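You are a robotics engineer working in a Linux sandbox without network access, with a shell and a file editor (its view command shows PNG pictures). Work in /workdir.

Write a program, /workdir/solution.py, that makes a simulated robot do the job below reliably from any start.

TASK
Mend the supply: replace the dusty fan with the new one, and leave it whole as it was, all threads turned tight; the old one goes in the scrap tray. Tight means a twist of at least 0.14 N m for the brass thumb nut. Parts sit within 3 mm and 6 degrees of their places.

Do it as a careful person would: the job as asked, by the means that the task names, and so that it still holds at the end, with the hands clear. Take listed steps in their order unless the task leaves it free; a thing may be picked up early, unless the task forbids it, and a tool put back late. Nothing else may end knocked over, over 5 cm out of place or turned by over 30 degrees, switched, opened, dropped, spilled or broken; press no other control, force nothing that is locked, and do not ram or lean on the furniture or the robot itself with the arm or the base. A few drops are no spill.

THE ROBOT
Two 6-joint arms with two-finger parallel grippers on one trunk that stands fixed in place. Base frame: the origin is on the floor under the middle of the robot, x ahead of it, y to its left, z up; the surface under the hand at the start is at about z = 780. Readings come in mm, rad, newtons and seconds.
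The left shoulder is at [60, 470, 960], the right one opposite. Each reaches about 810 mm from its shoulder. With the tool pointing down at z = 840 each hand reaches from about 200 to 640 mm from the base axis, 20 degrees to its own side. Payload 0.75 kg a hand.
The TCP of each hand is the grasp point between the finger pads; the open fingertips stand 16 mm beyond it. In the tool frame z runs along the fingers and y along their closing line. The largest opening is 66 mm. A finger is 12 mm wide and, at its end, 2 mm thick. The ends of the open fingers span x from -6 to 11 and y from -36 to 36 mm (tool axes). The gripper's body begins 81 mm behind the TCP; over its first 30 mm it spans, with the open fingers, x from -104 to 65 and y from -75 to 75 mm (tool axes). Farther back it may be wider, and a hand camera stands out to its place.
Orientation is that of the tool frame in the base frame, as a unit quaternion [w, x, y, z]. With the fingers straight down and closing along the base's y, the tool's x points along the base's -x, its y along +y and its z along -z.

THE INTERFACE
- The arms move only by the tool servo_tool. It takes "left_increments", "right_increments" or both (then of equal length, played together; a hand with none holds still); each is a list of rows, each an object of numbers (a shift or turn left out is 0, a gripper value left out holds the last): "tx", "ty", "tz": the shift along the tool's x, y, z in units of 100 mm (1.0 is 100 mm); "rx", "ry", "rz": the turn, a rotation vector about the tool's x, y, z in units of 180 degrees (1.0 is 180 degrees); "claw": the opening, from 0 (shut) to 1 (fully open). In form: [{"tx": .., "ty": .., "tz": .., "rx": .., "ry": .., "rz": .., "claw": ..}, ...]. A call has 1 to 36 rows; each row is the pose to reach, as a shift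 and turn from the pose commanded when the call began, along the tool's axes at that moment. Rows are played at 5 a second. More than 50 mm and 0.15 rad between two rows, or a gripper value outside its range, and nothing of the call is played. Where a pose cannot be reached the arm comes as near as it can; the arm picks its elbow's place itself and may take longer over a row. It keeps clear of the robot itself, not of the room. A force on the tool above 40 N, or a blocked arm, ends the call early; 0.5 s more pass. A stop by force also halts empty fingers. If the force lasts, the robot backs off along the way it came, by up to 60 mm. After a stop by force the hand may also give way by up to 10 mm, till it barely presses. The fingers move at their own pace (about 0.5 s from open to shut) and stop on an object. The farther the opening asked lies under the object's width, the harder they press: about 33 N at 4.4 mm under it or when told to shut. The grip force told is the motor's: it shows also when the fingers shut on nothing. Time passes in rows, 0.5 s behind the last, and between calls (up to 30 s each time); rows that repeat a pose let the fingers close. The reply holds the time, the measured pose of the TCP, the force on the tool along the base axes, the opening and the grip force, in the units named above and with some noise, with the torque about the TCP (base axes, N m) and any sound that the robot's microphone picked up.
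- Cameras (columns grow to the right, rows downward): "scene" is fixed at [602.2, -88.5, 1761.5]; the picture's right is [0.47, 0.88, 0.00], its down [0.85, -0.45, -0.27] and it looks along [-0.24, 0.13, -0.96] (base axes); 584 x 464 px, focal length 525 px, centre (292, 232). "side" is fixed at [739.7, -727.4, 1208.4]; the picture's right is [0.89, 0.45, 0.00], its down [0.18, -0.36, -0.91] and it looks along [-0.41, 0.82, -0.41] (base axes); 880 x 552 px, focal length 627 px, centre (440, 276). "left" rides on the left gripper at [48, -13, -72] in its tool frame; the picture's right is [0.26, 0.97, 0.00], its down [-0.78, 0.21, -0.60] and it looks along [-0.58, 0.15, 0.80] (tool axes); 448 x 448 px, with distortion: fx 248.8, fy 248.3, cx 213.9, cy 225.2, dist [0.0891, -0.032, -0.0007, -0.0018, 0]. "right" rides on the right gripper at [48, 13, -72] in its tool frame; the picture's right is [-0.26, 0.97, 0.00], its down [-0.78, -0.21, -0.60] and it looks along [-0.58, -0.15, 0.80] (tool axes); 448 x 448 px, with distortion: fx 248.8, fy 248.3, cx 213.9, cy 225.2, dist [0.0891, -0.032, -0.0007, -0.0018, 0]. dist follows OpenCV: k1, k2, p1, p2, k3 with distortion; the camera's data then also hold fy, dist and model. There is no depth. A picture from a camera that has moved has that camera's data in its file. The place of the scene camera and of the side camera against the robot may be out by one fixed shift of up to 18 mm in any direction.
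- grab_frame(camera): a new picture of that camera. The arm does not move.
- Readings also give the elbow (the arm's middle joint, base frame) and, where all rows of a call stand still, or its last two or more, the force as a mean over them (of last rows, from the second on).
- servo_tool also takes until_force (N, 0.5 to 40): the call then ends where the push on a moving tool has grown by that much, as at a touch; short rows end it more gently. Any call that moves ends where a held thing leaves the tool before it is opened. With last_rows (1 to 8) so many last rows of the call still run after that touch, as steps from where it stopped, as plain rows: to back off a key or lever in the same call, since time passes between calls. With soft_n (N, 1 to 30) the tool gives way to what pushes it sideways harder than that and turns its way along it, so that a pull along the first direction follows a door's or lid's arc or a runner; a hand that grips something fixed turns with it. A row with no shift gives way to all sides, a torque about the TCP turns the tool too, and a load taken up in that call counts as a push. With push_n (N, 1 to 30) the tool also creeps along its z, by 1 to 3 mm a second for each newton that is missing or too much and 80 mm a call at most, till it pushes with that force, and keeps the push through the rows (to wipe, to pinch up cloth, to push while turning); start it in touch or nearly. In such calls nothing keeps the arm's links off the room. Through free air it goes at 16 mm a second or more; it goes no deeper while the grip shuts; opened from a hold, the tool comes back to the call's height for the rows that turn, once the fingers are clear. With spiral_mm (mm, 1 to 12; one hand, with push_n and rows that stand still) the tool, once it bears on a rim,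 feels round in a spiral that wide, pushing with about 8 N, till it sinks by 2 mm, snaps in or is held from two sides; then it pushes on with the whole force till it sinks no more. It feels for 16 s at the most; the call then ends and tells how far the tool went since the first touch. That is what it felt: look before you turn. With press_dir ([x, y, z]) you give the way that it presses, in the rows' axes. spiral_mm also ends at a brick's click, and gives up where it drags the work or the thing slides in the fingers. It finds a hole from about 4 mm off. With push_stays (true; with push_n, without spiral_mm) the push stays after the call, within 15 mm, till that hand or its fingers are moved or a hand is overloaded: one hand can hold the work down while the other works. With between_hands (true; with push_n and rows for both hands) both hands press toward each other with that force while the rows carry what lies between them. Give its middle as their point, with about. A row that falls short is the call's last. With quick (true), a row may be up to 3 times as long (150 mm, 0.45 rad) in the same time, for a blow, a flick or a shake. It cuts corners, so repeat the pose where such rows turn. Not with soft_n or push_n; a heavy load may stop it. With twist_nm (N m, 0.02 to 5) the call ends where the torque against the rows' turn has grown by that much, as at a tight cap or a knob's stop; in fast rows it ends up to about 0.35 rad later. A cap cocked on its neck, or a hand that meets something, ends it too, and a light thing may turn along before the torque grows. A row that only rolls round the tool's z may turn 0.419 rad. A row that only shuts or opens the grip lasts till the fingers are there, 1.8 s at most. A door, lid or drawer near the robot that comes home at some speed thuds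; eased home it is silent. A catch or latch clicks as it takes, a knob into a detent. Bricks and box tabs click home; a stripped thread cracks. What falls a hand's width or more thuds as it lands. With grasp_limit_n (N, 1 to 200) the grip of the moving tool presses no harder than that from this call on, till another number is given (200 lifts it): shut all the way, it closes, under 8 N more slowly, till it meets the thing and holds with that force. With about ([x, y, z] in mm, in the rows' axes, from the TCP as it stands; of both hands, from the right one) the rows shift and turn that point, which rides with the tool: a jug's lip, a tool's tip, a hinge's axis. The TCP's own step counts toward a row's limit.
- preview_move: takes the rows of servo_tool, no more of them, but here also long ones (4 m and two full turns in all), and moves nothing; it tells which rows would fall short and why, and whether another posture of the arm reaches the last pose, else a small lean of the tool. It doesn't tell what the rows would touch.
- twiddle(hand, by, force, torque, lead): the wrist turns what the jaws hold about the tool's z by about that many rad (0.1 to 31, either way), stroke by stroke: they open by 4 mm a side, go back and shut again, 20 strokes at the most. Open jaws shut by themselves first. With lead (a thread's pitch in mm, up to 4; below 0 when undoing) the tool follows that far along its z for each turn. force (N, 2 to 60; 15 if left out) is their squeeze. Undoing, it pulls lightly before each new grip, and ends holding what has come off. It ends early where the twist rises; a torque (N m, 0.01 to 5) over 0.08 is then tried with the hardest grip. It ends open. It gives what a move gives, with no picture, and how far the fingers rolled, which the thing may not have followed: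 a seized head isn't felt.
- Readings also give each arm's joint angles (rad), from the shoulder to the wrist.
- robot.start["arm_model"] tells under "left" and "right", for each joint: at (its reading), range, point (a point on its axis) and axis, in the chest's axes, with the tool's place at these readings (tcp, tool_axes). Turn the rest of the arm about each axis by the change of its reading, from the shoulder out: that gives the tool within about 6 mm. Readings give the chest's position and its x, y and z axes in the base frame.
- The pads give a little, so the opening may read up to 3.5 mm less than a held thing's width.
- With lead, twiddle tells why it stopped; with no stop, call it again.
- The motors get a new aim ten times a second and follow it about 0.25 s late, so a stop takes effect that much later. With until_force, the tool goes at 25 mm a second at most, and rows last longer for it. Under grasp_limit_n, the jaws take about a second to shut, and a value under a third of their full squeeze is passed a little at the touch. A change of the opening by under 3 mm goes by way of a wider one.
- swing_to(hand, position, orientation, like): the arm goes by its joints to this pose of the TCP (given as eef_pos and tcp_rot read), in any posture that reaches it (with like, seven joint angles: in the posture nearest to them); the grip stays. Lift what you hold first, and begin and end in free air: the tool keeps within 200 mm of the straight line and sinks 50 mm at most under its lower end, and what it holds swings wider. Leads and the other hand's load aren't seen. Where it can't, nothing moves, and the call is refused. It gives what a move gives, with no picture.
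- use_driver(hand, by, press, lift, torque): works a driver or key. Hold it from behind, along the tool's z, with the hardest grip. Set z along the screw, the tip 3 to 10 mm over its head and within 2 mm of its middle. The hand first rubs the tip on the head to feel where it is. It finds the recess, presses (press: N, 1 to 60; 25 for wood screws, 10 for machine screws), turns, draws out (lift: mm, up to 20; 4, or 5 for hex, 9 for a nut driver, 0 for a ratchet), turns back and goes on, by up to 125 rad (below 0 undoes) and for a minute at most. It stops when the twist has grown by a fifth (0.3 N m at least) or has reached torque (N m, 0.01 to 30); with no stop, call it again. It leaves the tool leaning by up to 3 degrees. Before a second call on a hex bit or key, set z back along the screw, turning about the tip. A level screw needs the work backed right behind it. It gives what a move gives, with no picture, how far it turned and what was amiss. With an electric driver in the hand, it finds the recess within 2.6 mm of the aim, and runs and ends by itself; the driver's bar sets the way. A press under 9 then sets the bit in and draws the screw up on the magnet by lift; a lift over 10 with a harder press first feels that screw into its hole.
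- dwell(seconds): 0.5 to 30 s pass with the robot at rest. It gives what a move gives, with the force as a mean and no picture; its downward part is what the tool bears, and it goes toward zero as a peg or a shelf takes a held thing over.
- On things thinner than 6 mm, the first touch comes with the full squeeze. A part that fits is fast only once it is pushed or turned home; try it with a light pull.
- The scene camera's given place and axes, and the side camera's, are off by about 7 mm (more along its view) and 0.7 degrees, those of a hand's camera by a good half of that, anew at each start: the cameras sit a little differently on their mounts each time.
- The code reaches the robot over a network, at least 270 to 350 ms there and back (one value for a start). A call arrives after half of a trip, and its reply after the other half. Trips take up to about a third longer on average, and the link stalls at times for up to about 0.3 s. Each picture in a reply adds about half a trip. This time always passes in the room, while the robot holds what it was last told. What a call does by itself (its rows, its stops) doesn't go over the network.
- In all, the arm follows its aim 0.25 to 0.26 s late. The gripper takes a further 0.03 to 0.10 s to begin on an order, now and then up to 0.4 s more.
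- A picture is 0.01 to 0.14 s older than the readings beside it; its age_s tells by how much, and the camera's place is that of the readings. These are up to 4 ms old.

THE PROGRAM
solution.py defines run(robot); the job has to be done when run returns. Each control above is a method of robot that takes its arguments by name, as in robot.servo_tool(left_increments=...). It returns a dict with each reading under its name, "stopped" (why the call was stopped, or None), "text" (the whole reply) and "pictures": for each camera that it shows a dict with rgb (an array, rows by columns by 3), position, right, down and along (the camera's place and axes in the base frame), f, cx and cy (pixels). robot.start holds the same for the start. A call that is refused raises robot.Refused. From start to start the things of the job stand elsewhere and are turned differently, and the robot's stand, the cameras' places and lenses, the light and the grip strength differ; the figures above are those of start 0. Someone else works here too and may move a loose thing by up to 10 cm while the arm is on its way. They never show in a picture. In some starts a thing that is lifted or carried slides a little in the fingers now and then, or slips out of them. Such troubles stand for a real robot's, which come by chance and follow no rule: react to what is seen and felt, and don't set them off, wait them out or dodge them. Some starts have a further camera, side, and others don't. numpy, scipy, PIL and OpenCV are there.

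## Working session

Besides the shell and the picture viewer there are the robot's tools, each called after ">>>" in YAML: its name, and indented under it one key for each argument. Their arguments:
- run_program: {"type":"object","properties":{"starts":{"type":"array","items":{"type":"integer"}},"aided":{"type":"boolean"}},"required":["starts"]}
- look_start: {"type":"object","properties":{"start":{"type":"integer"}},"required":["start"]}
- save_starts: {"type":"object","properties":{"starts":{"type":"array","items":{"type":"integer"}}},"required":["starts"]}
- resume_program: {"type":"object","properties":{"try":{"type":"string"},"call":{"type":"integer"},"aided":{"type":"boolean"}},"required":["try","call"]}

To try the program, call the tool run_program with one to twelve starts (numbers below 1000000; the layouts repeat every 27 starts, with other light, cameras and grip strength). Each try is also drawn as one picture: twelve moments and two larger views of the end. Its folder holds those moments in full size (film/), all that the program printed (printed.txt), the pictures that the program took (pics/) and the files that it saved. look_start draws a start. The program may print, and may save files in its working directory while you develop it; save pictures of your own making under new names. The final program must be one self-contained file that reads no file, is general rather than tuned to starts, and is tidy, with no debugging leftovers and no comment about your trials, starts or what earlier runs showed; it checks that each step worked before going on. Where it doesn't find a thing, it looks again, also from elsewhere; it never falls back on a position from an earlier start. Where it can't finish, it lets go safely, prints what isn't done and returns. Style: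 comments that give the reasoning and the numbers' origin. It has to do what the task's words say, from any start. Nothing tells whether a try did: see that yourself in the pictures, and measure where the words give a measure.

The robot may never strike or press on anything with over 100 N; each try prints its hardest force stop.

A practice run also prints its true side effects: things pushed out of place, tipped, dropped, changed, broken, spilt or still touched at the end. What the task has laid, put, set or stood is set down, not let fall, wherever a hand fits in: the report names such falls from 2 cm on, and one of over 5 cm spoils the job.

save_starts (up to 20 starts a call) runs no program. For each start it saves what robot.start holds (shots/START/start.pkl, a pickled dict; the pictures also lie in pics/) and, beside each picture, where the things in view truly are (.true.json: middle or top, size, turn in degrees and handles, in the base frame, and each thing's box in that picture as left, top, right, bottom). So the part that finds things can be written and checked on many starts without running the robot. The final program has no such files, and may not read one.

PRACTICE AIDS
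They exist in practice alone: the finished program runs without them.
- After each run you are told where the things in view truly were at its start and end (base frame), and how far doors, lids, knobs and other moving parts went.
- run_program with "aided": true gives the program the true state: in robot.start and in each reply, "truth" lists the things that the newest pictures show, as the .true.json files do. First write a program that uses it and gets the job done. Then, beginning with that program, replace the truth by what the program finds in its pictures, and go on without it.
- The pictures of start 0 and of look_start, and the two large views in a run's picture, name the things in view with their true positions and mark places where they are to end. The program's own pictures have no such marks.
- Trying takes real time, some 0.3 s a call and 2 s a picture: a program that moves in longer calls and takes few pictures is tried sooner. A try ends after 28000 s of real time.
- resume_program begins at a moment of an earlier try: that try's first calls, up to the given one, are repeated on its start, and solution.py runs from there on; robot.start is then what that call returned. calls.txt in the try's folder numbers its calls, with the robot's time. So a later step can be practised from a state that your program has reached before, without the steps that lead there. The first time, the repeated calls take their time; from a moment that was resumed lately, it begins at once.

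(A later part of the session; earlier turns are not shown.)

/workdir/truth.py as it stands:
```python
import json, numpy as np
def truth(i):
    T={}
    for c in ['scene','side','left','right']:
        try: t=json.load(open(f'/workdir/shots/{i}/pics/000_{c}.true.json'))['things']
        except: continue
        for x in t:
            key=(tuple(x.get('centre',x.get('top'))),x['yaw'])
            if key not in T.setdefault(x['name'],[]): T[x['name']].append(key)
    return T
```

```bash
cd /workdir && cat dev.py | head -120; grep -n "^ *1[78][0-9] \|^ *19[0-9] " runs/037_start200/trace.txt | cut -c1-170 | head -90
```

```text
import glob,pickle,cv2,numpy as np,mont
from truth import truth
np.set_printoptions(precision=2,suppress=True,linewidth=200)
def load(upto='y'):
    src=''.join(open(f).read() for f in sorted(glob.glob('/workdir/src/*.py')) if f.split('/')[-1][0]<=upto)
    g={}; exec(compile(src,'src','exec'),g); return g
globals().update({k:v for k,v in load().items() if not k.startswith('__')})
def start(i): return pickle.load(open(f'/workdir/shots/{i}/start.pkl','rb'))
def draw(view,fits,s=2,gamma=0.8,box=None):
    im=cv2.resize((255*view.rgb[:,:,::-1]**gamma).astype('u1'),None,fx=s,fy=s,interpolation=cv2.INTER_CUBIC)
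    for f in fits:
        if f is None: continue
        for p,ok in zip(view.project(apply(f.T,f.edges.points)),f.agrees):
            cv2.circle(im,tuple((((p+.5)*s-.5)*16).round().astype(int)),14,(0,255,0) if ok else (0,0,255),-1,cv2.LINE_AA,4)
    if box: im=im[box[1]*s:box[3]*s,box[0]*s:box[2]*s]
    return im
def deg(v): return np.r_[v[:3],np.degrees(v[3:])]
def rectify(view,T,x0,x1,y0,y1,s=8,z=0,gamma=1):
    X,Y=np.meshgrid(np.arange(x0,x1,1/s),np.arange(y1,y0,-1/s))
    q=view.project(apply(T,np.stack([X,Y,0*X+z],-1))).astype('f4')
    im=cv2.remap((255*view.rgb[:,:,::-1]**gamma).astype('u1'),q,None,cv2.INTER_CUBIC)
    st=5 if s>=10 else 10
    for x in range(-200,201,st):
        cv2.line(im,(int((x-x0)*s),0),(int((x-x0)*s),10),(0,255,0)); cv2.putText(im,str(x),(int((x-x0)*s),22),0,.4,(0,255,0))
        cv2.line(im,(0,int((y1-x)*s)),(10,int((y1-x)*s)),(0,255,0)); cv2.putText(im,str(x),(12,int((y1-x)*s)),0,.4,(0,255,0))
    return im
def log(run): return pickle.load(open(f'/workdir/runs/{run}/log.pkl','rb'))
def pic(L,n):
    l=[l for l in L if l['name']=='grab_frame' and l['n']>=n][0]
    return l,View(list(l['r']['pictures'].values())[0])
def show(run,ns,box=None,s=1,cols=3,gamma=0.8):
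    L=log(run) if isinstance(run,str) else run; ims=[]
    for n in ns:
        l,v=pic(L,n); im=draw(v,[],s=s,gamma=gamma,box=box).copy(); cv2.putText(im,str(l['n']),(3,14),0,.5,(0,255,0)); ims.append(im)
    mont.mont(ims,'/workdir/v/m.png',cols,1)

import json,os,functools
from PIL import Image
@functools.lru_cache(64)
def frames(run):
    """call number -> (log entry, png path)"""
    L=log(run); G=[l for l in L if l['name']=='grab_frame']
    files=sorted(f for f in glob.glob(f'/workdir/runs/{run}/pics/*.png') if not os.path.basename(f).startswith('000_'))
    assert len(files)==len(G),(len(files),len(G))
    return {l['n']:(l,f) for l,f in zip(G,files)}
def pic(run,n):
    F=frames(run); n=min(k for k in F if k>=n); l,f=F[n]
    p=dict(list(l['r']['pictures'].values())[0]); p['rgb']=np.array(Image.open(f).convert('RGB'))
    return l,View(p)
def show(items,box=None,s=1,cols=3,gamma=0.8):
    ims=[]
    for run,n in items:
        l,v=pic(run,n); im=draw(v,[],s=s,gamma=gamma,box=box).copy(); cv2.putText(im,f"{run[-7:]} {l['n']}",(3,14),0,.5,(0,255,0)); ims.append(im)
    mont.mont(ims,'/workdir/v/m.png',cols,1)
KINDS={k.name:k for k in (NUT,GUARD,OLD_FAN,NEW_FAN,TRAY)}
def refit(l,v):
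    """the logged fits of a picture, as Fit objects for drawing"""
    out=[]
    for f in l.get('fits',[]):
        fingers=[apply(f['mount'],s) for s in finger_solids(f['gap'])]
        if f['kind']=='lid':
            S=Supply(); S.place=np.eye(4); S.parts=[KINDS[p] for p in f['parts']]; S.nuts=f['nuts']
            front=fingers+([apply(f['mount']@f['hold'],KINDS[f['held']].solid(1.5))] if f['held'] else [])
            e=S.edges_in(v,f['T'],front)[0]
        else:
            k=KINDS[f['kind'].replace('held ','')]; e=k.edges_from(inv(f['T'])[:3,3]).visible(v,f['T'],v.mask(fingers))
        t,nrm,found=match_edges(v,e,f['T'],1.5)
        out.append(Fit(f['T'],e,found&(np.abs(np.sum((v.project(apply(f['T'],e.points))-t)*nrm,1))<0.8)))
    return out
def showfits(items,box=None,s=2,cols=2,gamma=0.7):
    ims=[]
    for run,n in items:
        l,v=pic(run,n); im=draw(v,refit(l,v),s=s,gamma=gamma,box=box).copy(); cv2.putText(im,f"{run[-7:]} {l['n']}",(3,14),0,.5,(0,255,0)); ims.append(im)
    mont.mont(ims,'/workdir/v/m.png',cols,1)
def share(fit,*groups):
    c=np.isin(fit.edges.group,groups) if groups else np.ones(len(fit.agrees),bool)
    return float(fit.agrees[c].mean()) if c.sum()>=4 else 0.0
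Fit.share=share
def rawpic(run,n):
    f=glob.glob(f'/workdir/runs/{run}/pics/{n:03d}_*.png')[0]; d=json.load(open(f[:-4]+'.json')); d['rgb']=np.array(Image.open(f).convert('RGB')); return View(d)
226: 170  335.0        tap 7.0 -> 0.8
227: 171  336.6        tap 7.0 -> -0.1
228: 173  340.5        move r [ 374. -251.  842.] miss [ 0.2  0.1  0.6  0.1 -0.1 -0.1] slack 204 lead [-28   0]
229: 174  340.5        part dusty fan 0.88 at [ 374.3 -249.9  784. ] 88 tilt 0 tcp [-0.9  0.4 58.2] err [-1.3 -1.6 -1. ] []
230: 174  340.5  mount  new fan
231: 174  340.5    make_ready  new fan  8.0 
232: 174  340.5      fetch  new fan 
233: 174  340.5        find  L new fan [517.7  86.9 910.4]
234: 175  344.0          move r [ 374. -251.  920.] miss [-0.2 -0.2 -0.8 -0.1  0.  -0.1] slack 181 lead [-28   0]
235: 177  349.7          move r [ 320. -447. 1010.] miss [ 1.4 -0.4  4.6  0.1 -1.2 -0.1] slack 240 lead [-19   8]
236: 178  354.4          move l [518.  87. 920.] miss [-1.3  0.  -2.8  0.3  0.3 -0.4] slack 31 lead [-38  -8]
237: 179  356.0          move l [518.  87. 910.] miss [ 0.5  0.1 -1.8  0.1 -0.2  0.2] slack 34 lead [-39 -10]
238: 180  356.0          label [0.1  0.87 0.02 0.31]
239: 180  356.0          part new fan 0.90 at [525.5  63.6 780. ] 102 tilt 0 tcp [ 24.4   2.1 128.9] err [ 0.3 -0.9 -0.8] []
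240: 181  358.6        move l [518.  87. 920.] miss [-0.7  0.8 -2.6  0.4  0.3 -0. ] slack 31 lead [-43 -12]
241: 182  360.2        move l [521.  83. 920.] miss [ 0.1  0.   4.  -0.1 -0.2 -0.2] slack 23 lead [-40  -9]
242: 183  362.6        move l [521.  83. 862.] miss [ 0.4  0.   2.2 -0.1 -0.2  0.1] slack 36 lead [-38  -6]
243: 184  362.6        label [0.89 0.02 0.35 0.12]
244: 184  362.6        part new fan 0.93 at [526.1  63.8 780. ] 102 tilt 0 tcp [19.6  0.3 84.5] err [ 0.2 -0.8 -0.9] []
245: 184  362.6        close_in  L   
246: 185  365.9          move l [524.  73. 827.] miss [ 0.1  0.1 -0.3 -0.  -0.1  0. ] slack 32 lead [-38  -6]
247: 186  365.9          xx see_part the new fan is not to be seen
248: 186  365.9          xx align the new fan is not to be seen
249: 186  365.9          xx close_in the new fan is not to be seen
250: 186  365.9        xx fetch the new fan is not to be seen
251: 186  365.9      xx make_ready the new fan is not to be seen
252: 186  365.9    xx mount the new fan is not to be seen
253: 186  365.9  clear_hands 
254: 187  370.0    move l [524.  73. 920.] miss [ 0.6 -0.6 -1.8  0.1  0.1 -0. ] slack 15 lead [-40  -9]
255: 187  370.0  visit_supply  R 66.0
256: 188  374.7    move l [ 320.  446. 1010.] miss [-1.2  0.   6.  -0.2 -1.7  0.1] slack 243 lead [-29   0]
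257: 189  379.2    move r [403. -79. 922.] miss [-2.3 -0.9 -4.6 -0.7  0.6  0.2] slack 58 lead [-23   3]
258: 190  379.2    lid 0.97 tcp [12.  -1.  88.1] tilt 0.8 at [396. -69.] -67 err [-0.6 -1.5 -1.1]
259: 190  379.2  mount  new fan
260: 190  379.2    make_ready  new fan  8.0 
261: 190  379.2      fetch  new fan 
262: 190  379.2        find  L new fan [519.1  96.6 910.4]
263: 191  384.4          move r [ 320. -447. 1010.] miss [-0.5  0.9  1.7 -0.1 -0.3  0.5] slack 241 lead [-20   5]
264: 192  388.9          move l [519.  97. 920.] miss [-0.8  0.2 -3.4  0.2  0.4 -0.1] slack 32 lead [-31  -2]
265: 193  390.5          move l [519.  97. 910.] miss [-0.2  0.7 -3.3  0.2  0.1 -0.1] slack 35 lead [-36  -7]
266: 194  390.5          label [0.55 0.01 0.21 0.1 ]
267: 194  390.5          part new fan 0.88 at [578.1  20.8 780. ] 104 tilt 0 tcp [ 88.4  39.2 127.1] err [ 0.1 -0.8 -1.1] []
268: 195  393.1        move l [519.  97. 920.] miss [ 0.3  0.9 -0.4  0.1  0.2 -0. ] slack 32 lead [-37  -7]
269: 196  395.8        move l [567.  67. 920.] miss [-0.5  1.3  1.3  0.2  0.3 -0. ] slack 40 lead [-35  -5]
270: 197  398.4        move l [567.  67. 848.] miss [ 0.8 -0.1  1.1 -0.1 -0.1 -0. ] slack 50 lead [-34  -4]
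271: 198  398.4        label [0.69 0.03 0.13 0.12]
272: 198  398.4        part new fan 0.93 at [576.4  20.2 780. ] 103 tilt 0 tcp [47.3 -2.  70.8] err [ 1.7 -0.5 -0.6] []
273: 198  398.4        close_in  L   
274: 199  401.4          move l [571.  43. 820.] miss [-0.1  0.5 -2.   0.2 -0.   0.2] slack 36 lead [-36  -6]
```

```bash
cd /workdir && grep -n "^ *18[4-9] \|^ *19[0-6] " runs/037_start209/trace.txt | cut -c1-170 | head -30; echo ....; grep -n "^ *3[789][0-9] \|^ *40[0-3] " runs/037_start209/trace.txt | cut -c1-170 | head -70; cat nm.py
```

```text
240: 184  387.3      move r [413. -75. 844.] miss [ 0.4  0.3 -2.2  0.1 -0.2 -0. ] slack 40 lead [-40  -7]
241: 184  387.3    lay_in_tray  R
242: 184  387.3      find  R scrap tray [507.5  42.9 898. ]
243: 185  390.1        move r [414. -74. 920.] miss [-0.6 -0.3 -0.6  0.   0.1 -0.1] slack 28 lead [-40  -8]
244: 186  394.8        move r [507.  43. 920.] miss [-1.3 -0.4 -1.   0.8 -0.7 -0.3] slack 12 lead [-41  -8]
245: 187  396.6        move r [507.  43. 898.] miss [-0.9  0.  -1.1 -0.1  0.3  0.1] slack 12 lead [-41  -8]
246: 188  396.6        xx see_part the scrap tray is not to be seen
247: 189  399.8        move r [507.  43. 920.] miss [-0.5 -1.6  0.6  0.8 -0.7 -0.3] slack 12 lead [-40  -8]
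248: 190  405.1        move r [ 320. -446. 1010.] miss [-0.1 -1.6  6.9  0.2 -1.8  0.1] slack 242 lead [-29   1]
249: 192  411.5        move r [511.  55. 945.] miss [ -0.8  -0.2  -5.3  27.9 -24.1  -0. ] slack 14 lead [-32  -3]
250: 193  411.5        part scrap tray 1.00 at [508.   59.4 780. ] 177 tilt 0 tcp [ -2.3   4.5 161. ] err [ 1.8  2.1 -1.2] []
251: 193  411.5      find  R scrap tray [495.1  53.8 898. ]
252: 195  417.2        move r [495.  54. 920.] miss [ 0.1  0.  -5.   0.6 -0.6  0. ] slack 12 lead [-36  -7]
253: 196  419.1        move r [495.  54. 898.] miss [-0.3 -0.8 -2.1 -0.1  0.1 -0.1] slack 13 lead [-37  -8]
....
525: 370  711.1    move r [327. -59. 877.] miss [ 1.7 -0.4  0.1  0.2 -0.  -0.2] slack 99 lead [-34  -6]
526: 371  711.1    lid 0.97 tcp [44.4 22.1 47.8] tilt 0.0 at [334. -10.] -122 err [ 0.8  0.4 -0.6]
527: 372  713.3    correct [-2.1  0.6 -0.5 -0.   0.  -0. ]
528: 373  713.3    lid 0.97 tcp [45.6 19.2 47.2] tilt 0.2 at [334. -10.] -122 err [ 0.5  0.4 -0.8]
529: 373  713.3    aligned
530: 373  713.3  put_on_nut  0.0
531: 373  713.3    draw_near 
532: 373  713.3    make_ready  thumb nut  0.0 
533: 373  713.3      fetch  thumb nut 
534: 373  713.3        find  R thumb nut [ 299.1 -153.4  913.5]
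535: 374  716.2          move r [326. -59. 920.] miss [ 0.6  0.5 -0.5  0.1  0.   0. ] slack 88 lead [-35  -6]
536: 376  722.9          move r [ 299. -153.  920.] miss [ 1.4  0.8  2.7  0.3 -0.2  0.1] slack 175 lead [-31  -3]
537: 377  724.6          move r [ 299. -153.  914.] miss [ 0.7  0.8  0.8 -0.  -0.3  0.1] slack 178 lead [-31  -2]
538: 378  724.6          part thumb nut 0.81 at [ 299.9 -156.1  780. ] -92 tilt 0 tcp [ -3.5  -0.2 134.3] err [ 0.5  0.4 -0.8] []
539: 379  726.9        move r [ 300. -157.  920.] miss [ 0.3  0.8  2.9  0.4 -0.3  0.1] slack 178 lead [-27   1]
540: 380  729.3        move r [ 300. -157.  864.] miss [ 0.1  0.4  0.1  0.1  0.1 -0.1] slack 196 lead [-27   1]
541: 381  729.3        part thumb nut 0.81 at [ 298.5 -155.3  780. ] -92 tilt 0 tcp [ 1.3  1.4 83.6] err [ 0.5  0.4 -0.8] []
542: 381  729.3        close_in  R   
543: 382  732.1          move r [ 298. -156.  826.] miss [ 0.1  0.5 -0.8 -0.1  0.1  0.2] slack 203 lead [-28   0]
544: 383  732.1          xx see_part the thumb nut is not to be seen
545: 383  732.1          xx align the thumb nut is not to be seen
546: 383  732.1          xx close_in the thumb nut is not to be seen
547: 383  732.1        xx fetch the thumb nut is not to be seen
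548: 383  732.1      xx make_ready the thumb nut is not to be seen
549: 383  732.1    xx put_on_nut the thumb nut is not to be seen
550: 383  732.1  clear_hands 
551: 384  735.9    move r [ 299. -156.  920.] miss [-0.2 -0.1 -0.5  0.1 -0.1  0.2] slack 178 lead [-28   0]
552: 384  735.9  visit_supply  R 66.0
553: 386  742.0    move r [328. -20. 922.] miss [ 0.6 -0.2 -0.6 -0.1  0.2 -0.2] slack 55 lead [-29  -1]
554: 387  742.0    lid 0.98 tcp [11.9 -0.8 90.8] tilt 0.6 at [335. -11.] -123 err [-0.1  0.5 -0.4]
555: 387  742.0  put_on_nut  0.0
556: 387  742.0    draw_near 
557: 387  742.0    make_ready  thumb nut  0.0 
558: 387  742.0      fetch  thumb nut 
559: 387  742.0        find  R thumb nut [ 298.5 -156.3  913.5]
560: 389  748.8          move r [ 298. -156.  920.] miss [ 0.6 -0.6  1.2  0.1 -0.2  0.1] slack 180 lead [-27   0]
561: 390  750.4          move r [ 298. -156.  914.] miss [-0.1  0.7  0.  -0.1  0.1  0.1] slack 181 lead [-28  -1]
562: 391  750.4          xx see_part the thumb nut is not to be seen
563: 393  756.3          move r [ 298. -155.  945.] miss [ 0.  -0.2  0.5  0.3 -0.1  0.2] slack 169 lead [-27   0]
564: 394  756.3          part thumb nut 0.95 at [ 357.  -203.3  780. ] -92 tilt 0 tcp [-45.7 -60.2 165.5] err [-0.1  0.5 -0.4] []
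565: 395  759.2        move r [ 358. -203.  920.] miss [ 0.8  0.9  0.9 -0.2 -0.2 -0.1] slack 173 lead [-26   1]
566: 396  761.7        move r [ 358. -203.  864.] miss [-0.   0.3 -0.3 -0.   0.   0.1] slack 191 lead [-27   0]
567: 397  761.7        part thumb nut 0.93 at [ 353.4 -201.5  780. ] -92 tilt 0 tcp [ 1.3  4.7 83.2] err [-0.1  0.5 -0.4] []
568: 397  761.7        close_in  R   
569: 398  764.6          move r [ 354. -202.  826.] miss [ 0.9 -0.1 -0.3 -0.   0.1 -0.1] slack 200 lead [-27   0]
570: 399  764.6          part thumb nut 0.96 at [ 353.2 -200.7  780. ] -92 tilt 0 tcp [ 0.9  2.2 47.7] err [ 1.4  0.5 -0.4] []
571: 399  764.6          aligned
572: 400  767.8          move r [ 354. -201.  802.] miss [ 0.4 -0.8 -0.4 -0.  -0.2 -0.1] slack 204 lead [-27   0]
573: 401  767.8          part thumb nut 0.96 at [ 352.5 -200.1  780. ] -92 tilt 0 tcp [ 1.3  2.1 20.1] err [-0.6  0.5 -0.4] []
574: 402  770.1          correct [-1.1  1.4 -1.6  0.   0.2  0.1]
575: 403  770.1          part thumb nut 0.98 at [ 352.6 -199.9  780. ] -92 tilt 0 tcp [ 0.3  1.1 19.4] err [-0.1  0.5 -0.4] []
576: 403  770.1          aligned
import sys,glob,re,collections
for d in sorted(glob.glob(f'runs/{sys.argv[1]}_*')):
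    T=open(d+'/trace.txt').read().split('\n'); out=[]; run=0; runs=[]; taps=[]; 
    for i,l in enumerate(T):
        w=l.split()[2:]
        if not w: continue
        if w[0]=='correct': run+=1
        if w[0]=='aligned' or w[:2]==['xx','align']: runs.append(run); run=0
        if w[0]=='thread_on': taps.append(0)
        if w[0]=='aligned' and taps and 'on lid' in T[i-1]: taps[-1]+=1
    lid=sorted(float(m) for l in T for m in re.findall(r' lid (\d\.\d\d) tcp',l))
    part=sorted((float(m[1]),m[0]) for l in T for m in re.findall(r' part ([a-z ]+) (\d\.\d\d) at',l))
    held=sorted(float(m) for l in T for m in re.findall(r' held (\d\.\d\d)',l))
    print(d[5:],'corr',sorted(runs)[-4:],'thread',taps,'lid',lid[:2],'part',part[:2],'held',held[:2])
```

```bash
cd /workdir && grep -B3 -A6 "part guard 0.28" runs/037_start200/trace.txt | cut -c1-150; echo; grep -B3 -A6 "part thumb nut 0.32" runs/037_start204/trace.txt | cut -c1-150; echo; grep -B3 -A6 "part thumb nut 0.24" runs/037_start206/trace.txt | cut -c1-150; grep -n "part " exp/spy.py
```

```text
 273  522.5          move r [406. -94. 920.] miss [-0.8 -0.8  0.5  0.  -0.1  0. ] slack 65 lead [-37  -8]
 274  525.5          move r [ 549. -252.  920.] miss [ 0.2 -0.   0.5 -0.1  0.1  0. ] slack 44 lead [-37  -8]
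 275  527.2          move r [ 549. -252.  912.] miss [-0.7  0.3  0.3 -0.  -0.   0.2] slack 48 lead [-35  -5]
 276  527.2          part guard 0.28 at [ 549.1 -252.9  780. ] -66 tilt 0 tcp [ -1.   -0.5 132.3] err [-0.6 -2.4 -1.9] []
 277  529.6        move r [ 550. -253.  920.] miss [ 0.9  0.4  0.9 -0.  -0.   0.2] slack 39 lead [-34  -5]
 278  532.0        move r [ 550. -253.  862.] miss [-0.9  0.4 -1.8  0.2  0.3 -0. ] slack 54 lead [-36  -7]
 279  532.0        part guard 0.91 at [ 548.8 -252.7  780. ] -66 tilt 0 tcp [-0.4  0.5 79.1] err [-1.7 -2.5 -2.4] []
 279  532.0        close_in  R   
 280  534.9          move r [ 550. -252.  825.] miss [-0.5 -0.4  1.4  0.1  0.1  0.1] slack 58 lead [-35  -6]
 281  534.9          part guard 0.97 at [ 547.7 -253.3  780. ] -67 tilt 0 tcp [ 0.   1.7 47.2] err [-0.9 -2.1 -1.8] []

 368  687.9          move r [377. -86. 920.] miss [ 0.8  1.1  2.1  0.1 -0.1 -0.1] slack 77 lead [-38  -4]
 369  691.1          move r [ 505. -154.  920.] miss [ 1.5 -1.6  0.2  0.   0.1 -0.2] slack 42 lead [-38  -4]
 370  692.7          move r [ 505. -154.  914.] miss [-0.2  0.7 -0.7  0.1 -0.2 -0.1] slack 45 lead [-36  -1]
 371  692.7          part thumb nut 0.32 at [ 502.7 -155.2  780. ] 162 tilt 0 tcp [ -1.5  -2.2 132.8] err [-1.4 -1.8  1.7] []
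 373  698.2        move r [ 503. -154.  920.] miss [-0.8  2.1  1.1  0.2 -0.2  0.3] slack 44 lead [-34   0]
 374  700.7        move r [ 503. -154.  864.] miss [-0.2 -0.5 -2.1  0.1  0.1  0.3] slack 58 lead [-36  -2]
 375  700.7        part thumb nut 0.94 at [ 504.8 -155.4  780. ] 162 tilt 0 tcp [ 2.1  0.  81.4] err [-1.4 -1.8  1.7] []
 375  700.7        close_in  R   
 376  703.4          move r [ 505. -154.  826.] miss [-1.5 -0.5 -3.1 -0.2  0.3 -0.1] slack 62 lead [-38  -5]
 377  703.4          part thumb nut 0.99 at [ 505.5 -154.8  780. ] 162 tilt 0 tcp [ 1.7  0.7 43.8] err [-1.  -1.8  1.7] []

 413  747.4          move r [ 473. -169.  920.] miss [-0.7  0.2  0.9  0.  -0.1  0.1] slack 72 lead [-39  -7]
 414  749.9          move r [ 345. -161.  920.] miss [ 0.5  1.8  3.3  0.2 -0.4  0.1] slack 160 lead [-35  -4]
 415  751.6          move r [ 345. -161.  914.] miss [ 0.8  1.1  1.8 -0.  -0.1 -0.1] slack 162 lead [-34  -3]
 416  751.6          part thumb nut 0.24 at [ 343.5 -160.7  780. ] -160 tilt 0 tcp [ -2.    0.3 135.3] err [-1.8 -2.2  1.6] []
 418  757.3        move r [ 343. -160.  920.] miss [-0.   0.7  1.6  0.3 -0.3  0.1] slack 162 lead [-31  -1]
 419  759.7        move r [ 343. -160.  864.] miss [ 1.   0.3 -1.9 -0.1  0.3 -0.1] slack 177 lead [-33  -4]
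 420  759.7        part thumb nut 0.89 at [ 345.2 -161.   780. ] -160 tilt 0 tcp [ 0.4 -1.8 81.6] err [-1.8 -2.2  1.6] []
 420  759.7        close_in  R   
 421  762.6          move r [ 345. -160.  826.] miss [ 1.3  0.9 -0.  -0.1  0.1  0.2] slack 183 lead [-33  -3]
 422  762.6          part thumb nut 0.94 at [ 345.6 -160.6  780. ] -160 tilt 0 tcp [-0.9 -1.2 47.7] err [-0.6 -2.2  1.6] []
48:    say(f'part {part.kind.name} {f.score:.2f} at',part.place[:3,3].round(1),f'{np.degrees(yaw_of(part.place)):.0f} tilt {tilt_of(part.place):.0f} tcp',(inv(part.place)@arm.tool)[:3,3].round(1),'err',deg(np.r_[0,0,arm.sag,arm.tilt])[2:5].round(1),tr(part.kind.name))
```

```bash
cd /workdir; grep -h -o -i "crack[a-z ]*\|thud[a-z ]*\|click[a-z ]*" runs/03[4-7]_*/trace.txt | sort | uniq -c
```

```text
     10 thud
```

>>> run_program:
  starts: [210,211,212,213,214,215,216,217,218,220,221,222]

```text
start 210: the program ran to its end; ended at 874 s after 476 calls; force stops 0; side effects: none; picture: runs/038_start210/film.png
truly, at the start (base frame, mm): power supply middle [412.0, 66.0, 822.0], turned -138.0 degrees; new fan middle [502.0, 297.0, 790.0], turned -175.0 degrees; fan guard middle [394.0, 50.0, 853.0], turned -138.0 degrees; brass thumb nut middle [395.0, 78.0, 864.0], turned -138.0 degrees; brass thumb nut middle [392.0, 22.0, 864.0], turned -138.0 degrees; dusty fan middle [394.0, 50.0, 840.0], turned -138.0 degrees; scrap top [421.0, -167.0, 784.0], turned -77.0 degrees; scrap tray middle [421.0, -167.0, 794.0], turned -77.0 degrees
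truly, at the end (base frame, mm): power supply middle [410.0, 67.0, 822.0], turned -139.0 degrees; new fan middle [391.0, 51.0, 840.0], turned -139.0 degrees; fan guard middle [391.0, 50.0, 853.0], turned -139.0 degrees; brass thumb nut middle [393.0, 79.0, 864.0], turned 91.0 degrees; brass thumb nut middle [389.0, 22.0, 864.0], turned 83.0 degrees; dusty fan middle [421.0, -169.0, 794.0], turned 103.0 degrees; scrap top [421.0, -167.0, 784.0], turned -77.0 degrees; scrap tray middle [421.0, -167.0, 794.0], turned -77.0 degrees
The supply is mended.

start 211: the program ran to its end; ended at 1160 s after 634 calls; force stops 0; side effects: none; picture: runs/038_start211/film.png
truly, at the start (base frame, mm): power supply middle [344.0, -24.0, 822.0], turned -67.0 degrees; new fan middle [566.0, 144.0, 790.0], turned -153.0 degrees; fan guard middle [354.0, -47.0, 853.0], turned -67.0 degrees; brass thumb nut middle [328.0, -36.0, 864.0], turned -67.0 degrees; brass thumb nut middle [380.0, -58.0, 864.0], turned -67.0 degrees; dusty fan middle [354.0, -47.0, 840.0], turned -67.0 degrees; scrap top [497.0, -9.0, 784.0], turned -78.0 degrees; scrap tray middle [497.0, -9.0, 794.0], turned -78.0 degrees
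truly, at the end (base frame, mm): power supply middle [339.0, -30.0, 822.0], turned -67.0 degrees; new fan middle [349.0, -54.0, 840.0], turned -68.0 degrees; fan guard middle [349.0, -54.0, 853.0], turned -67.0 degrees; brass thumb nut middle [323.0, -43.0, 864.0], turned 148.0 degrees; brass thumb nut middle [375.0, -64.0, 864.0], turned 154.0 degrees; dusty fan middle [493.0, -11.0, 794.0], turned -78.0 degrees; scrap top [497.0, -9.0, 784.0], turned -78.0 degrees
truly, parts that move: test key slides from 0 (shut) to 2 (open) mm: -0 at the start, -0 to -0 on the way, -0 at the end
The supply is mended.

start 212: the program ran to its end; ended at 1085 s after 599 calls; force stops 0; side effects: none; picture: runs/038_start212/film.png
truly, at the start (base frame, mm): power supply middle [406.0, -12.0, 822.0], turned -156.0 degrees; new fan middle [374.0, 299.0, 790.0], turned 115.0 degrees; fan guard middle [383.0, -22.0, 853.0], turned -156.0 degrees; brass thumb nut middle [394.0, 4.0, 864.0], turned -156.0 degrees; brass thumb nut middle [373.0, -48.0, 864.0], turned -156.0 degrees; dusty fan middle [383.0, -22.0, 840.0], turned -156.0 degrees; scrap top [436.0, -190.0, 784.0], turned -123.0 degrees; scrap tray middle [436.0, -190.0, 794.0], turned -123.0 degrees
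truly, at the end (base frame, mm): power supply middle [393.0, -29.0, 822.0], turned -154.0 degrees; new fan middle [370.0, -39.0, 840.0], turned -154.0 degrees; fan guard middle [370.0, -40.0, 853.0], turned -153.0 degrees; brass thumb nut middle [380.0, -13.0, 864.0], turned -109.0 degrees; brass thumb nut middle [361.0, -67.0, 864.0], turned 59.0 degrees; dusty fan middle [436.0, -191.0, 794.0], turned 57.0 degrees; scrap top [436.0, -190.0, 784.0], turned -123.0 degrees; scrap tray middle [436.0, -190.0, 794.0], turned -123.0 degrees
truly, parts that move: node 4 power button slides from 0 (shut) to 1 (open) mm: -0 at the start, -0 to -0 on the way, -0 at the end
Trouble at 'put on the near nut': the thumb nut is not to be seen.
The supply is mended.

start 213: the program ran to its end; ended at 974 s after 497 calls; force stops 0; side effects: none; picture: runs/038_start213/film.png
truly, at the start (base frame, mm): power supply middle [459.0, -188.0, 822.0], turned -110.0 degrees; new fan middle [563.0, 1.0, 790.0], turned -47.0 degrees; fan guard middle [451.0, -211.0, 853.0], turned -110.0 degrees; brass thumb nut middle [439.0, -186.0, 864.0], turned -110.0 degrees; brass thumb nut middle [463.0, -237.0, 864.0], turned -110.0 degrees; dusty fan middle [451.0, -211.0, 840.0], turned -110.0 degrees; scrap top [616.0, -222.0, 784.0], turned 77.0 degrees; scrap tray middle [616.0, -222.0, 794.0], turned 77.0 degrees
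truly, at the end (base frame, mm): power supply middle [456.0, -188.0, 822.0], turned -110.0 degrees; new fan middle [447.0, -211.0, 840.0], turned -110.0 degrees; fan guard middle [447.0, -211.0, 853.0], turned -110.0 degrees; brass thumb nut middle [436.0, -186.0, 864.0], turned 19.0 degrees; brass thumb nut middle [459.0, -237.0, 864.0], turned 120.0 degrees; dusty fan middle [615.0, -217.0, 794.0], turned 77.0 degrees; scrap top [616.0, -222.0, 784.0], turned 77.0 degrees; scrap tray middle [616.0, -222.0, 794.0], turned 77.0 degrees
truly, parts that move: test key slides from 0 (shut) to 2 (open) mm: -0 at the start, -0 to -0 on the way, -0 at the end
The supply is mended.

start 214: the program ran to its end; ended at 1033 s after 554 calls; force stops 0; side effects: none; picture: runs/038_start214/film.png
truly, at the start (base frame, mm): power supply middle [484.0, 90.0, 822.0], turned -149.0 degrees; new fan middle [622.0, 176.0, 790.0], turned -87.0 degrees; fan guard middle [463.0, 78.0, 853.0], turned -149.0 degrees; brass thumb nut middle [470.0, 105.0, 864.0], turned -149.0 degrees; brass thumb nut middle [456.0, 50.0, 864.0], turned -149.0 degrees; dusty fan middle [463.0, 78.0, 840.0], turned -149.0 degrees; scrap top [357.0, -90.0, 784.0], turned 76.0 degrees; scrap tray middle [357.0, -90.0, 794.0], turned 76.0 degrees
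truly, at the end (base frame, mm): power supply middle [478.0, 94.0, 822.0], turned -153.0 degrees; new fan middle [456.0, 82.0, 840.0], turned -153.0 degrees; fan guard middle [457.0, 82.0, 853.0], turned -153.0 degrees; brass thumb nut middle [465.0, 110.0, 864.0], turned 52.0 degrees; brass thumb nut middle [447.0, 56.0, 864.0], turned -114.0 degrees; dusty fan middle [358.0, -89.0, 794.0], turned 76.0 degrees; scrap top [357.0, -90.0, 784.0], turned 76.0 degrees; scrap tray middle [357.0, -90.0, 794.0], turned 76.0 degrees
truly, parts that move: node 4 power button slides from 0 (shut) to 1 (open) mm: -0 at the start, -0 to -0 on the way, -0 at the end
The supply is mended.

start 215: the program ran to its end; ended at 1024 s after 531 calls; force stops 0; side effects: none; picture: runs/038_start215/film.png
truly, at the start (base frame, mm): power supply middle [448.0, 96.0, 822.0], turned -106.0 degrees; new fan middle [463.0, 232.0, 790.0], turned 49.0 degrees; fan guard middle [441.0, 72.0, 853.0], turned -106.0 degrees; brass thumb nut middle [427.0, 97.0, 864.0], turned -106.0 degrees; brass thumb nut middle [454.0, 48.0, 864.0], turned -106.0 degrees; dusty fan middle [441.0, 72.0, 840.0], turned -106.0 degrees; scrap top [482.0, -126.0, 784.0], turned -120.0 degrees; scrap tray middle [482.0, -126.0, 794.0], turned -120.0 degrees
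truly, at the end (base frame, mm): power supply middle [439.0, 102.0, 822.0], turned -108.0 degrees; new fan middle [431.0, 79.0, 840.0], turned -108.0 degrees; fan guard middle [431.0, 79.0, 853.0], turned -108.0 degrees; brass thumb nut middle [418.0, 103.0, 864.0], turned 111.0 degrees; brass thumb nut middle [444.0, 53.0, 864.0], turned -44.0 degrees; dusty fan middle [480.0, -126.0, 794.0], turned 150.0 degrees; scrap top [482.0, -126.0, 784.0], turned -120.0 degrees; scrap tray middle [482.0, -126.0, 794.0], turned -120.0 degrees
The supply is mended.

start 216: the program ran to its end; ended at 995 s after 539 calls; force stops 0; side effects: none; picture: runs/038_start216/film.png
truly, at the start (base frame, mm): power supply middle [368.0, -54.0, 822.0], turned -134.0 degrees; new fan middle [567.0, 233.0, 790.0], turned -159.0 degrees; fan guard middle [351.0, -71.0, 853.0], turned -134.0 degrees; brass thumb nut middle [350.0, -43.0, 864.0], turned -134.0 degrees; brass thumb nut middle [351.0, -100.0, 864.0], turned -134.0 degrees; dusty fan middle [351.0, -71.0, 840.0], turned -134.0 degrees; scrap top [492.0, -252.0, 784.0], turned -71.0 degrees; scrap tray middle [492.0, -252.0, 794.0], turned -71.0 degrees
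truly, at the end (base frame, mm): power supply middle [361.0, -55.0, 822.0], turned -128.0 degrees; new fan middle [345.0, -74.0, 840.0], turned -128.0 degrees; fan guard middle [345.0, -73.0, 853.0], turned 142.0 degrees; brass thumb nut middle [342.0, -46.0, 864.0], turned 85.0 degrees; brass thumb nut middle [349.0, -102.0, 864.0], turned 91.0 degrees; dusty fan middle [491.0, -256.0, 794.0], turned 109.0 degrees; scrap top [492.0, -252.0, 784.0], turned -71.0 degrees; scrap tray middle [492.0, -252.0, 794.0], turned -71.0 degrees
truly, parts that move: test key slides from 0 (shut) to 2 (open) mm: -0 at the start, -0 to -0 on the way, -0 at the end
Trouble at 'mount the guard': the guard slipped out of the right hand.
The supply is mended.

start 217: the program ran to its end; ended at 1044 s after 605 calls; force stops 0; side effects: none; picture: runs/038_start217/film.png
truly, at the start (base frame, mm): power supply middle [464.0, -31.0, 822.0], turned -135.0 degrees; new fan middle [420.0, 131.0, 790.0], turned 144.0 degrees; fan guard middle [446.0, -49.0, 853.0], turned -135.0 degrees; brass thumb nut middle [446.0, -20.0, 864.0], turned -135.0 degrees; brass thumb nut middle [446.0, -77.0, 864.0], turned -135.0 degrees; dusty fan middle [446.0, -49.0, 840.0], turned -135.0 degrees; scrap top [370.0, -222.0, 784.0], turned -57.0 degrees; scrap tray middle [370.0, -222.0, 794.0], turned -57.0 degrees
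truly, at the end (base frame, mm): power supply middle [451.0, -36.0, 822.0], turned -135.0 degrees; new fan middle [434.0, -54.0, 840.0], turned -135.0 degrees; fan guard middle [434.0, -54.0, 853.0], turned -135.0 degrees; brass thumb nut middle [433.0, -26.0, 864.0], turned 70.0 degrees; brass thumb nut middle [433.0, -82.0, 864.0], turned 87.0 degrees; dusty fan middle [369.0, -222.0, 794.0], turned -147.0 degrees; scrap top [370.0, -222.0, 784.0], turned -57.0 degrees; scrap tray middle [370.0, -222.0, 794.0], turned -57.0 degrees
truly, parts that move: test key slides from 0 (shut) to 2 (open) mm: -0 at the start, -0 to -0 on the way, -0 at the end
The supply is mended.

start 218: the program ran to its end; ended at 1319 s after 722 calls; force stops 0; side effects: none; picture: runs/038_start218/film.png
truly, at the start (base frame, mm): power supply middle [441.0, 145.0, 822.0], turned -108.0 degrees; new fan middle [601.0, 99.0, 790.0], turned 79.0 degrees; fan guard middle [433.0, 121.0, 853.0], turned -108.0 degrees; brass thumb nut middle [420.0, 146.0, 864.0], turned -108.0 degrees; brass thumb nut middle [446.0, 96.0, 864.0], turned -108.0 degrees; dusty fan middle [433.0, 121.0, 840.0], turned -108.0 degrees; scrap top [513.0, -25.0, 784.0], turned -89.0 degrees; scrap tray middle [513.0, -25.0, 794.0], turned -89.0 degrees
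truly, at the end (base frame, mm): power supply middle [431.0, 145.0, 822.0], turned -114.0 degrees; new fan middle [421.0, 121.0, 840.0], turned -114.0 degrees; fan guard middle [420.0, 121.0, 853.0], turned -114.0 degrees; brass thumb nut middle [411.0, 148.0, 864.0], turned 93.0 degrees; brass thumb nut middle [431.0, 95.0, 864.0], turned 74.0 degrees; dusty fan middle [512.0, -32.0, 794.0], turned 158.0 degrees; scrap top [513.0, -25.0, 784.0], turned -89.0 degrees
truly, parts that move: test key slides from 0 (shut) to 2 (open) mm: -0 at the start, -0 to -0 on the way, -0 at the end; node 2 cooling fan turns from 0 (shut) to 360 (open) degrees: 0 at the start, 0 to 0 on the way, 0 at the end; node 4 power button slides from 0 (shut) to 1 (open) mm: -0 at the start, -0 to -0 on the way, -0 at the end
Trouble at 'scrap the old fan': the dusty fan sticks on the studs.
Trouble at 'scrap the old fan': the dusty fan is not to be seen.
Trouble at 'put on the far nut': the thumb nut does not go on the studs.
The supply is mended.

start 220: the program ran to its end; ended at 1225 s after 684 calls; force stops 0; side effects: none; picture: runs/038_start220/film.png
truly, at the start (base frame, mm): power supply middle [392.0, -16.0, 822.0], turned -114.0 degrees; new fan middle [614.0, 200.0, 790.0], turned -148.0 degrees; fan guard middle [382.0, -38.0, 853.0], turned -114.0 degrees; brass thumb nut middle [372.0, -12.0, 864.0], turned -114.0 degrees; brass thumb nut middle [391.0, -65.0, 864.0], turned -114.0 degrees; dusty fan middle [382.0, -38.0, 840.0], turned -114.0 degrees; scrap top [569.0, -55.0, 784.0], turned 150.0 degrees; scrap tray middle [569.0, -55.0, 794.0], turned 150.0 degrees
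truly, at the end (base frame, mm): power supply middle [389.0, -34.0, 822.0], turned -114.0 degrees; new fan middle [378.0, -57.0, 840.0], turned -114.0 degrees; fan guard middle [378.0, -57.0, 853.0], turned -114.0 degrees; brass thumb nut middle [369.0, -30.0, 864.0], turned 9.0 degrees; brass thumb nut middle [389.0, -83.0, 864.0], turned 6.0 degrees; dusty fan middle [559.0, -60.0, 794.0], turned -51.0 degrees; scrap top [569.0, -55.0, 784.0], turned 150.0 degrees
truly, parts that move: test key slides from 0 (shut) to 2 (open) mm: -0 at the start, -0 to -0 on the way, -0 at the end
The supply is mended.

start 221: the program ran to its end; ended at 1215 s after 674 calls; force stops 0; side effects: none; picture: runs/038_start221/film.png
truly, at the start (base frame, mm): power supply middle [460.0, -15.0, 822.0], turned -110.0 degrees; new fan middle [452.0, 153.0, 790.0], turned 128.0 degrees; fan guard middle [452.0, -39.0, 853.0], turned -110.0 degrees; brass thumb nut middle [440.0, -13.0, 864.0], turned -110.0 degrees; brass thumb nut middle [464.0, -64.0, 864.0], turned -110.0 degrees; dusty fan middle [452.0, -39.0, 840.0], turned -110.0 degrees; scrap top [488.0, -216.0, 784.0], turned -107.0 degrees; scrap tray middle [488.0, -216.0, 794.0], turned -107.0 degrees
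truly, at the end (base frame, mm): power supply middle [453.0, -24.0, 822.0], turned -110.0 degrees; new fan middle [445.0, -47.0, 840.0], turned -110.0 degrees; fan guard middle [444.0, -48.0, 853.0], turned -110.0 degrees; brass thumb nut middle [433.0, -22.0, 864.0], turned 98.0 degrees; brass thumb nut middle [456.0, -73.0, 864.0], turned 81.0 degrees; dusty fan middle [489.0, -217.0, 794.0], turned 73.0 degrees; scrap top [488.0, -215.0, 784.0], turned -107.0 degrees; scrap tray middle [488.0, -215.0, 794.0], turned -107.0 degrees
truly, parts that move: test key slides from 0 (shut) to 2 (open) mm: -0 at the start, -0 to -0 on the way, -0 at the end
Trouble at 'mount the new fan': the new fan is not to be seen.
The supply is mended.

start 222: the program ran to its end; ended at 996 s after 489 calls; force stops 0; side effects: none; picture: runs/038_start222/film.png
truly, at the start (base frame, mm): power supply middle [383.0, 95.0, 822.0], turned -71.0 degrees; new fan middle [511.0, 208.0, 790.0], turned -1.0 degrees; fan guard middle [391.0, 71.0, 853.0], turned -71.0 degrees; brass thumb nut middle [366.0, 83.0, 864.0], turned -71.0 degrees; brass thumb nut middle [417.0, 59.0, 864.0], turned -71.0 degrees; dusty fan middle [391.0, 71.0, 840.0], turned -71.0 degrees; scrap top [541.0, -140.0, 784.0], turned 26.0 degrees; scrap tray middle [541.0, -140.0, 794.0], turned 26.0 degrees
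truly, at the end (base frame, mm): power supply middle [384.0, 98.0, 822.0], turned -69.0 degrees; new fan middle [393.0, 75.0, 840.0], turned -68.0 degrees; fan guard middle [394.0, 76.0, 853.0], turned -69.0 degrees; brass thumb nut middle [367.0, 86.0, 864.0], turned 153.0 degrees; brass thumb nut middle [419.0, 64.0, 864.0], turned 47.0 degrees; dusty fan middle [538.0, -143.0, 794.0], turned -65.0 degrees; scrap top [541.0, -140.0, 784.0], turned 26.0 degrees; scrap tray middle [541.0, -140.0, 794.0], turned 26.0 degrees
truly, parts that move: node 4 power button slides from 0 (shut) to 1 (open) mm: -0 at the start, -0 to -0 on the way, -0 at the end; test key slides from 0 (shut) to 2 (open) mm: -0 at the start, -0 to -0 on the way, -0 at the end
The supply is mended.
```

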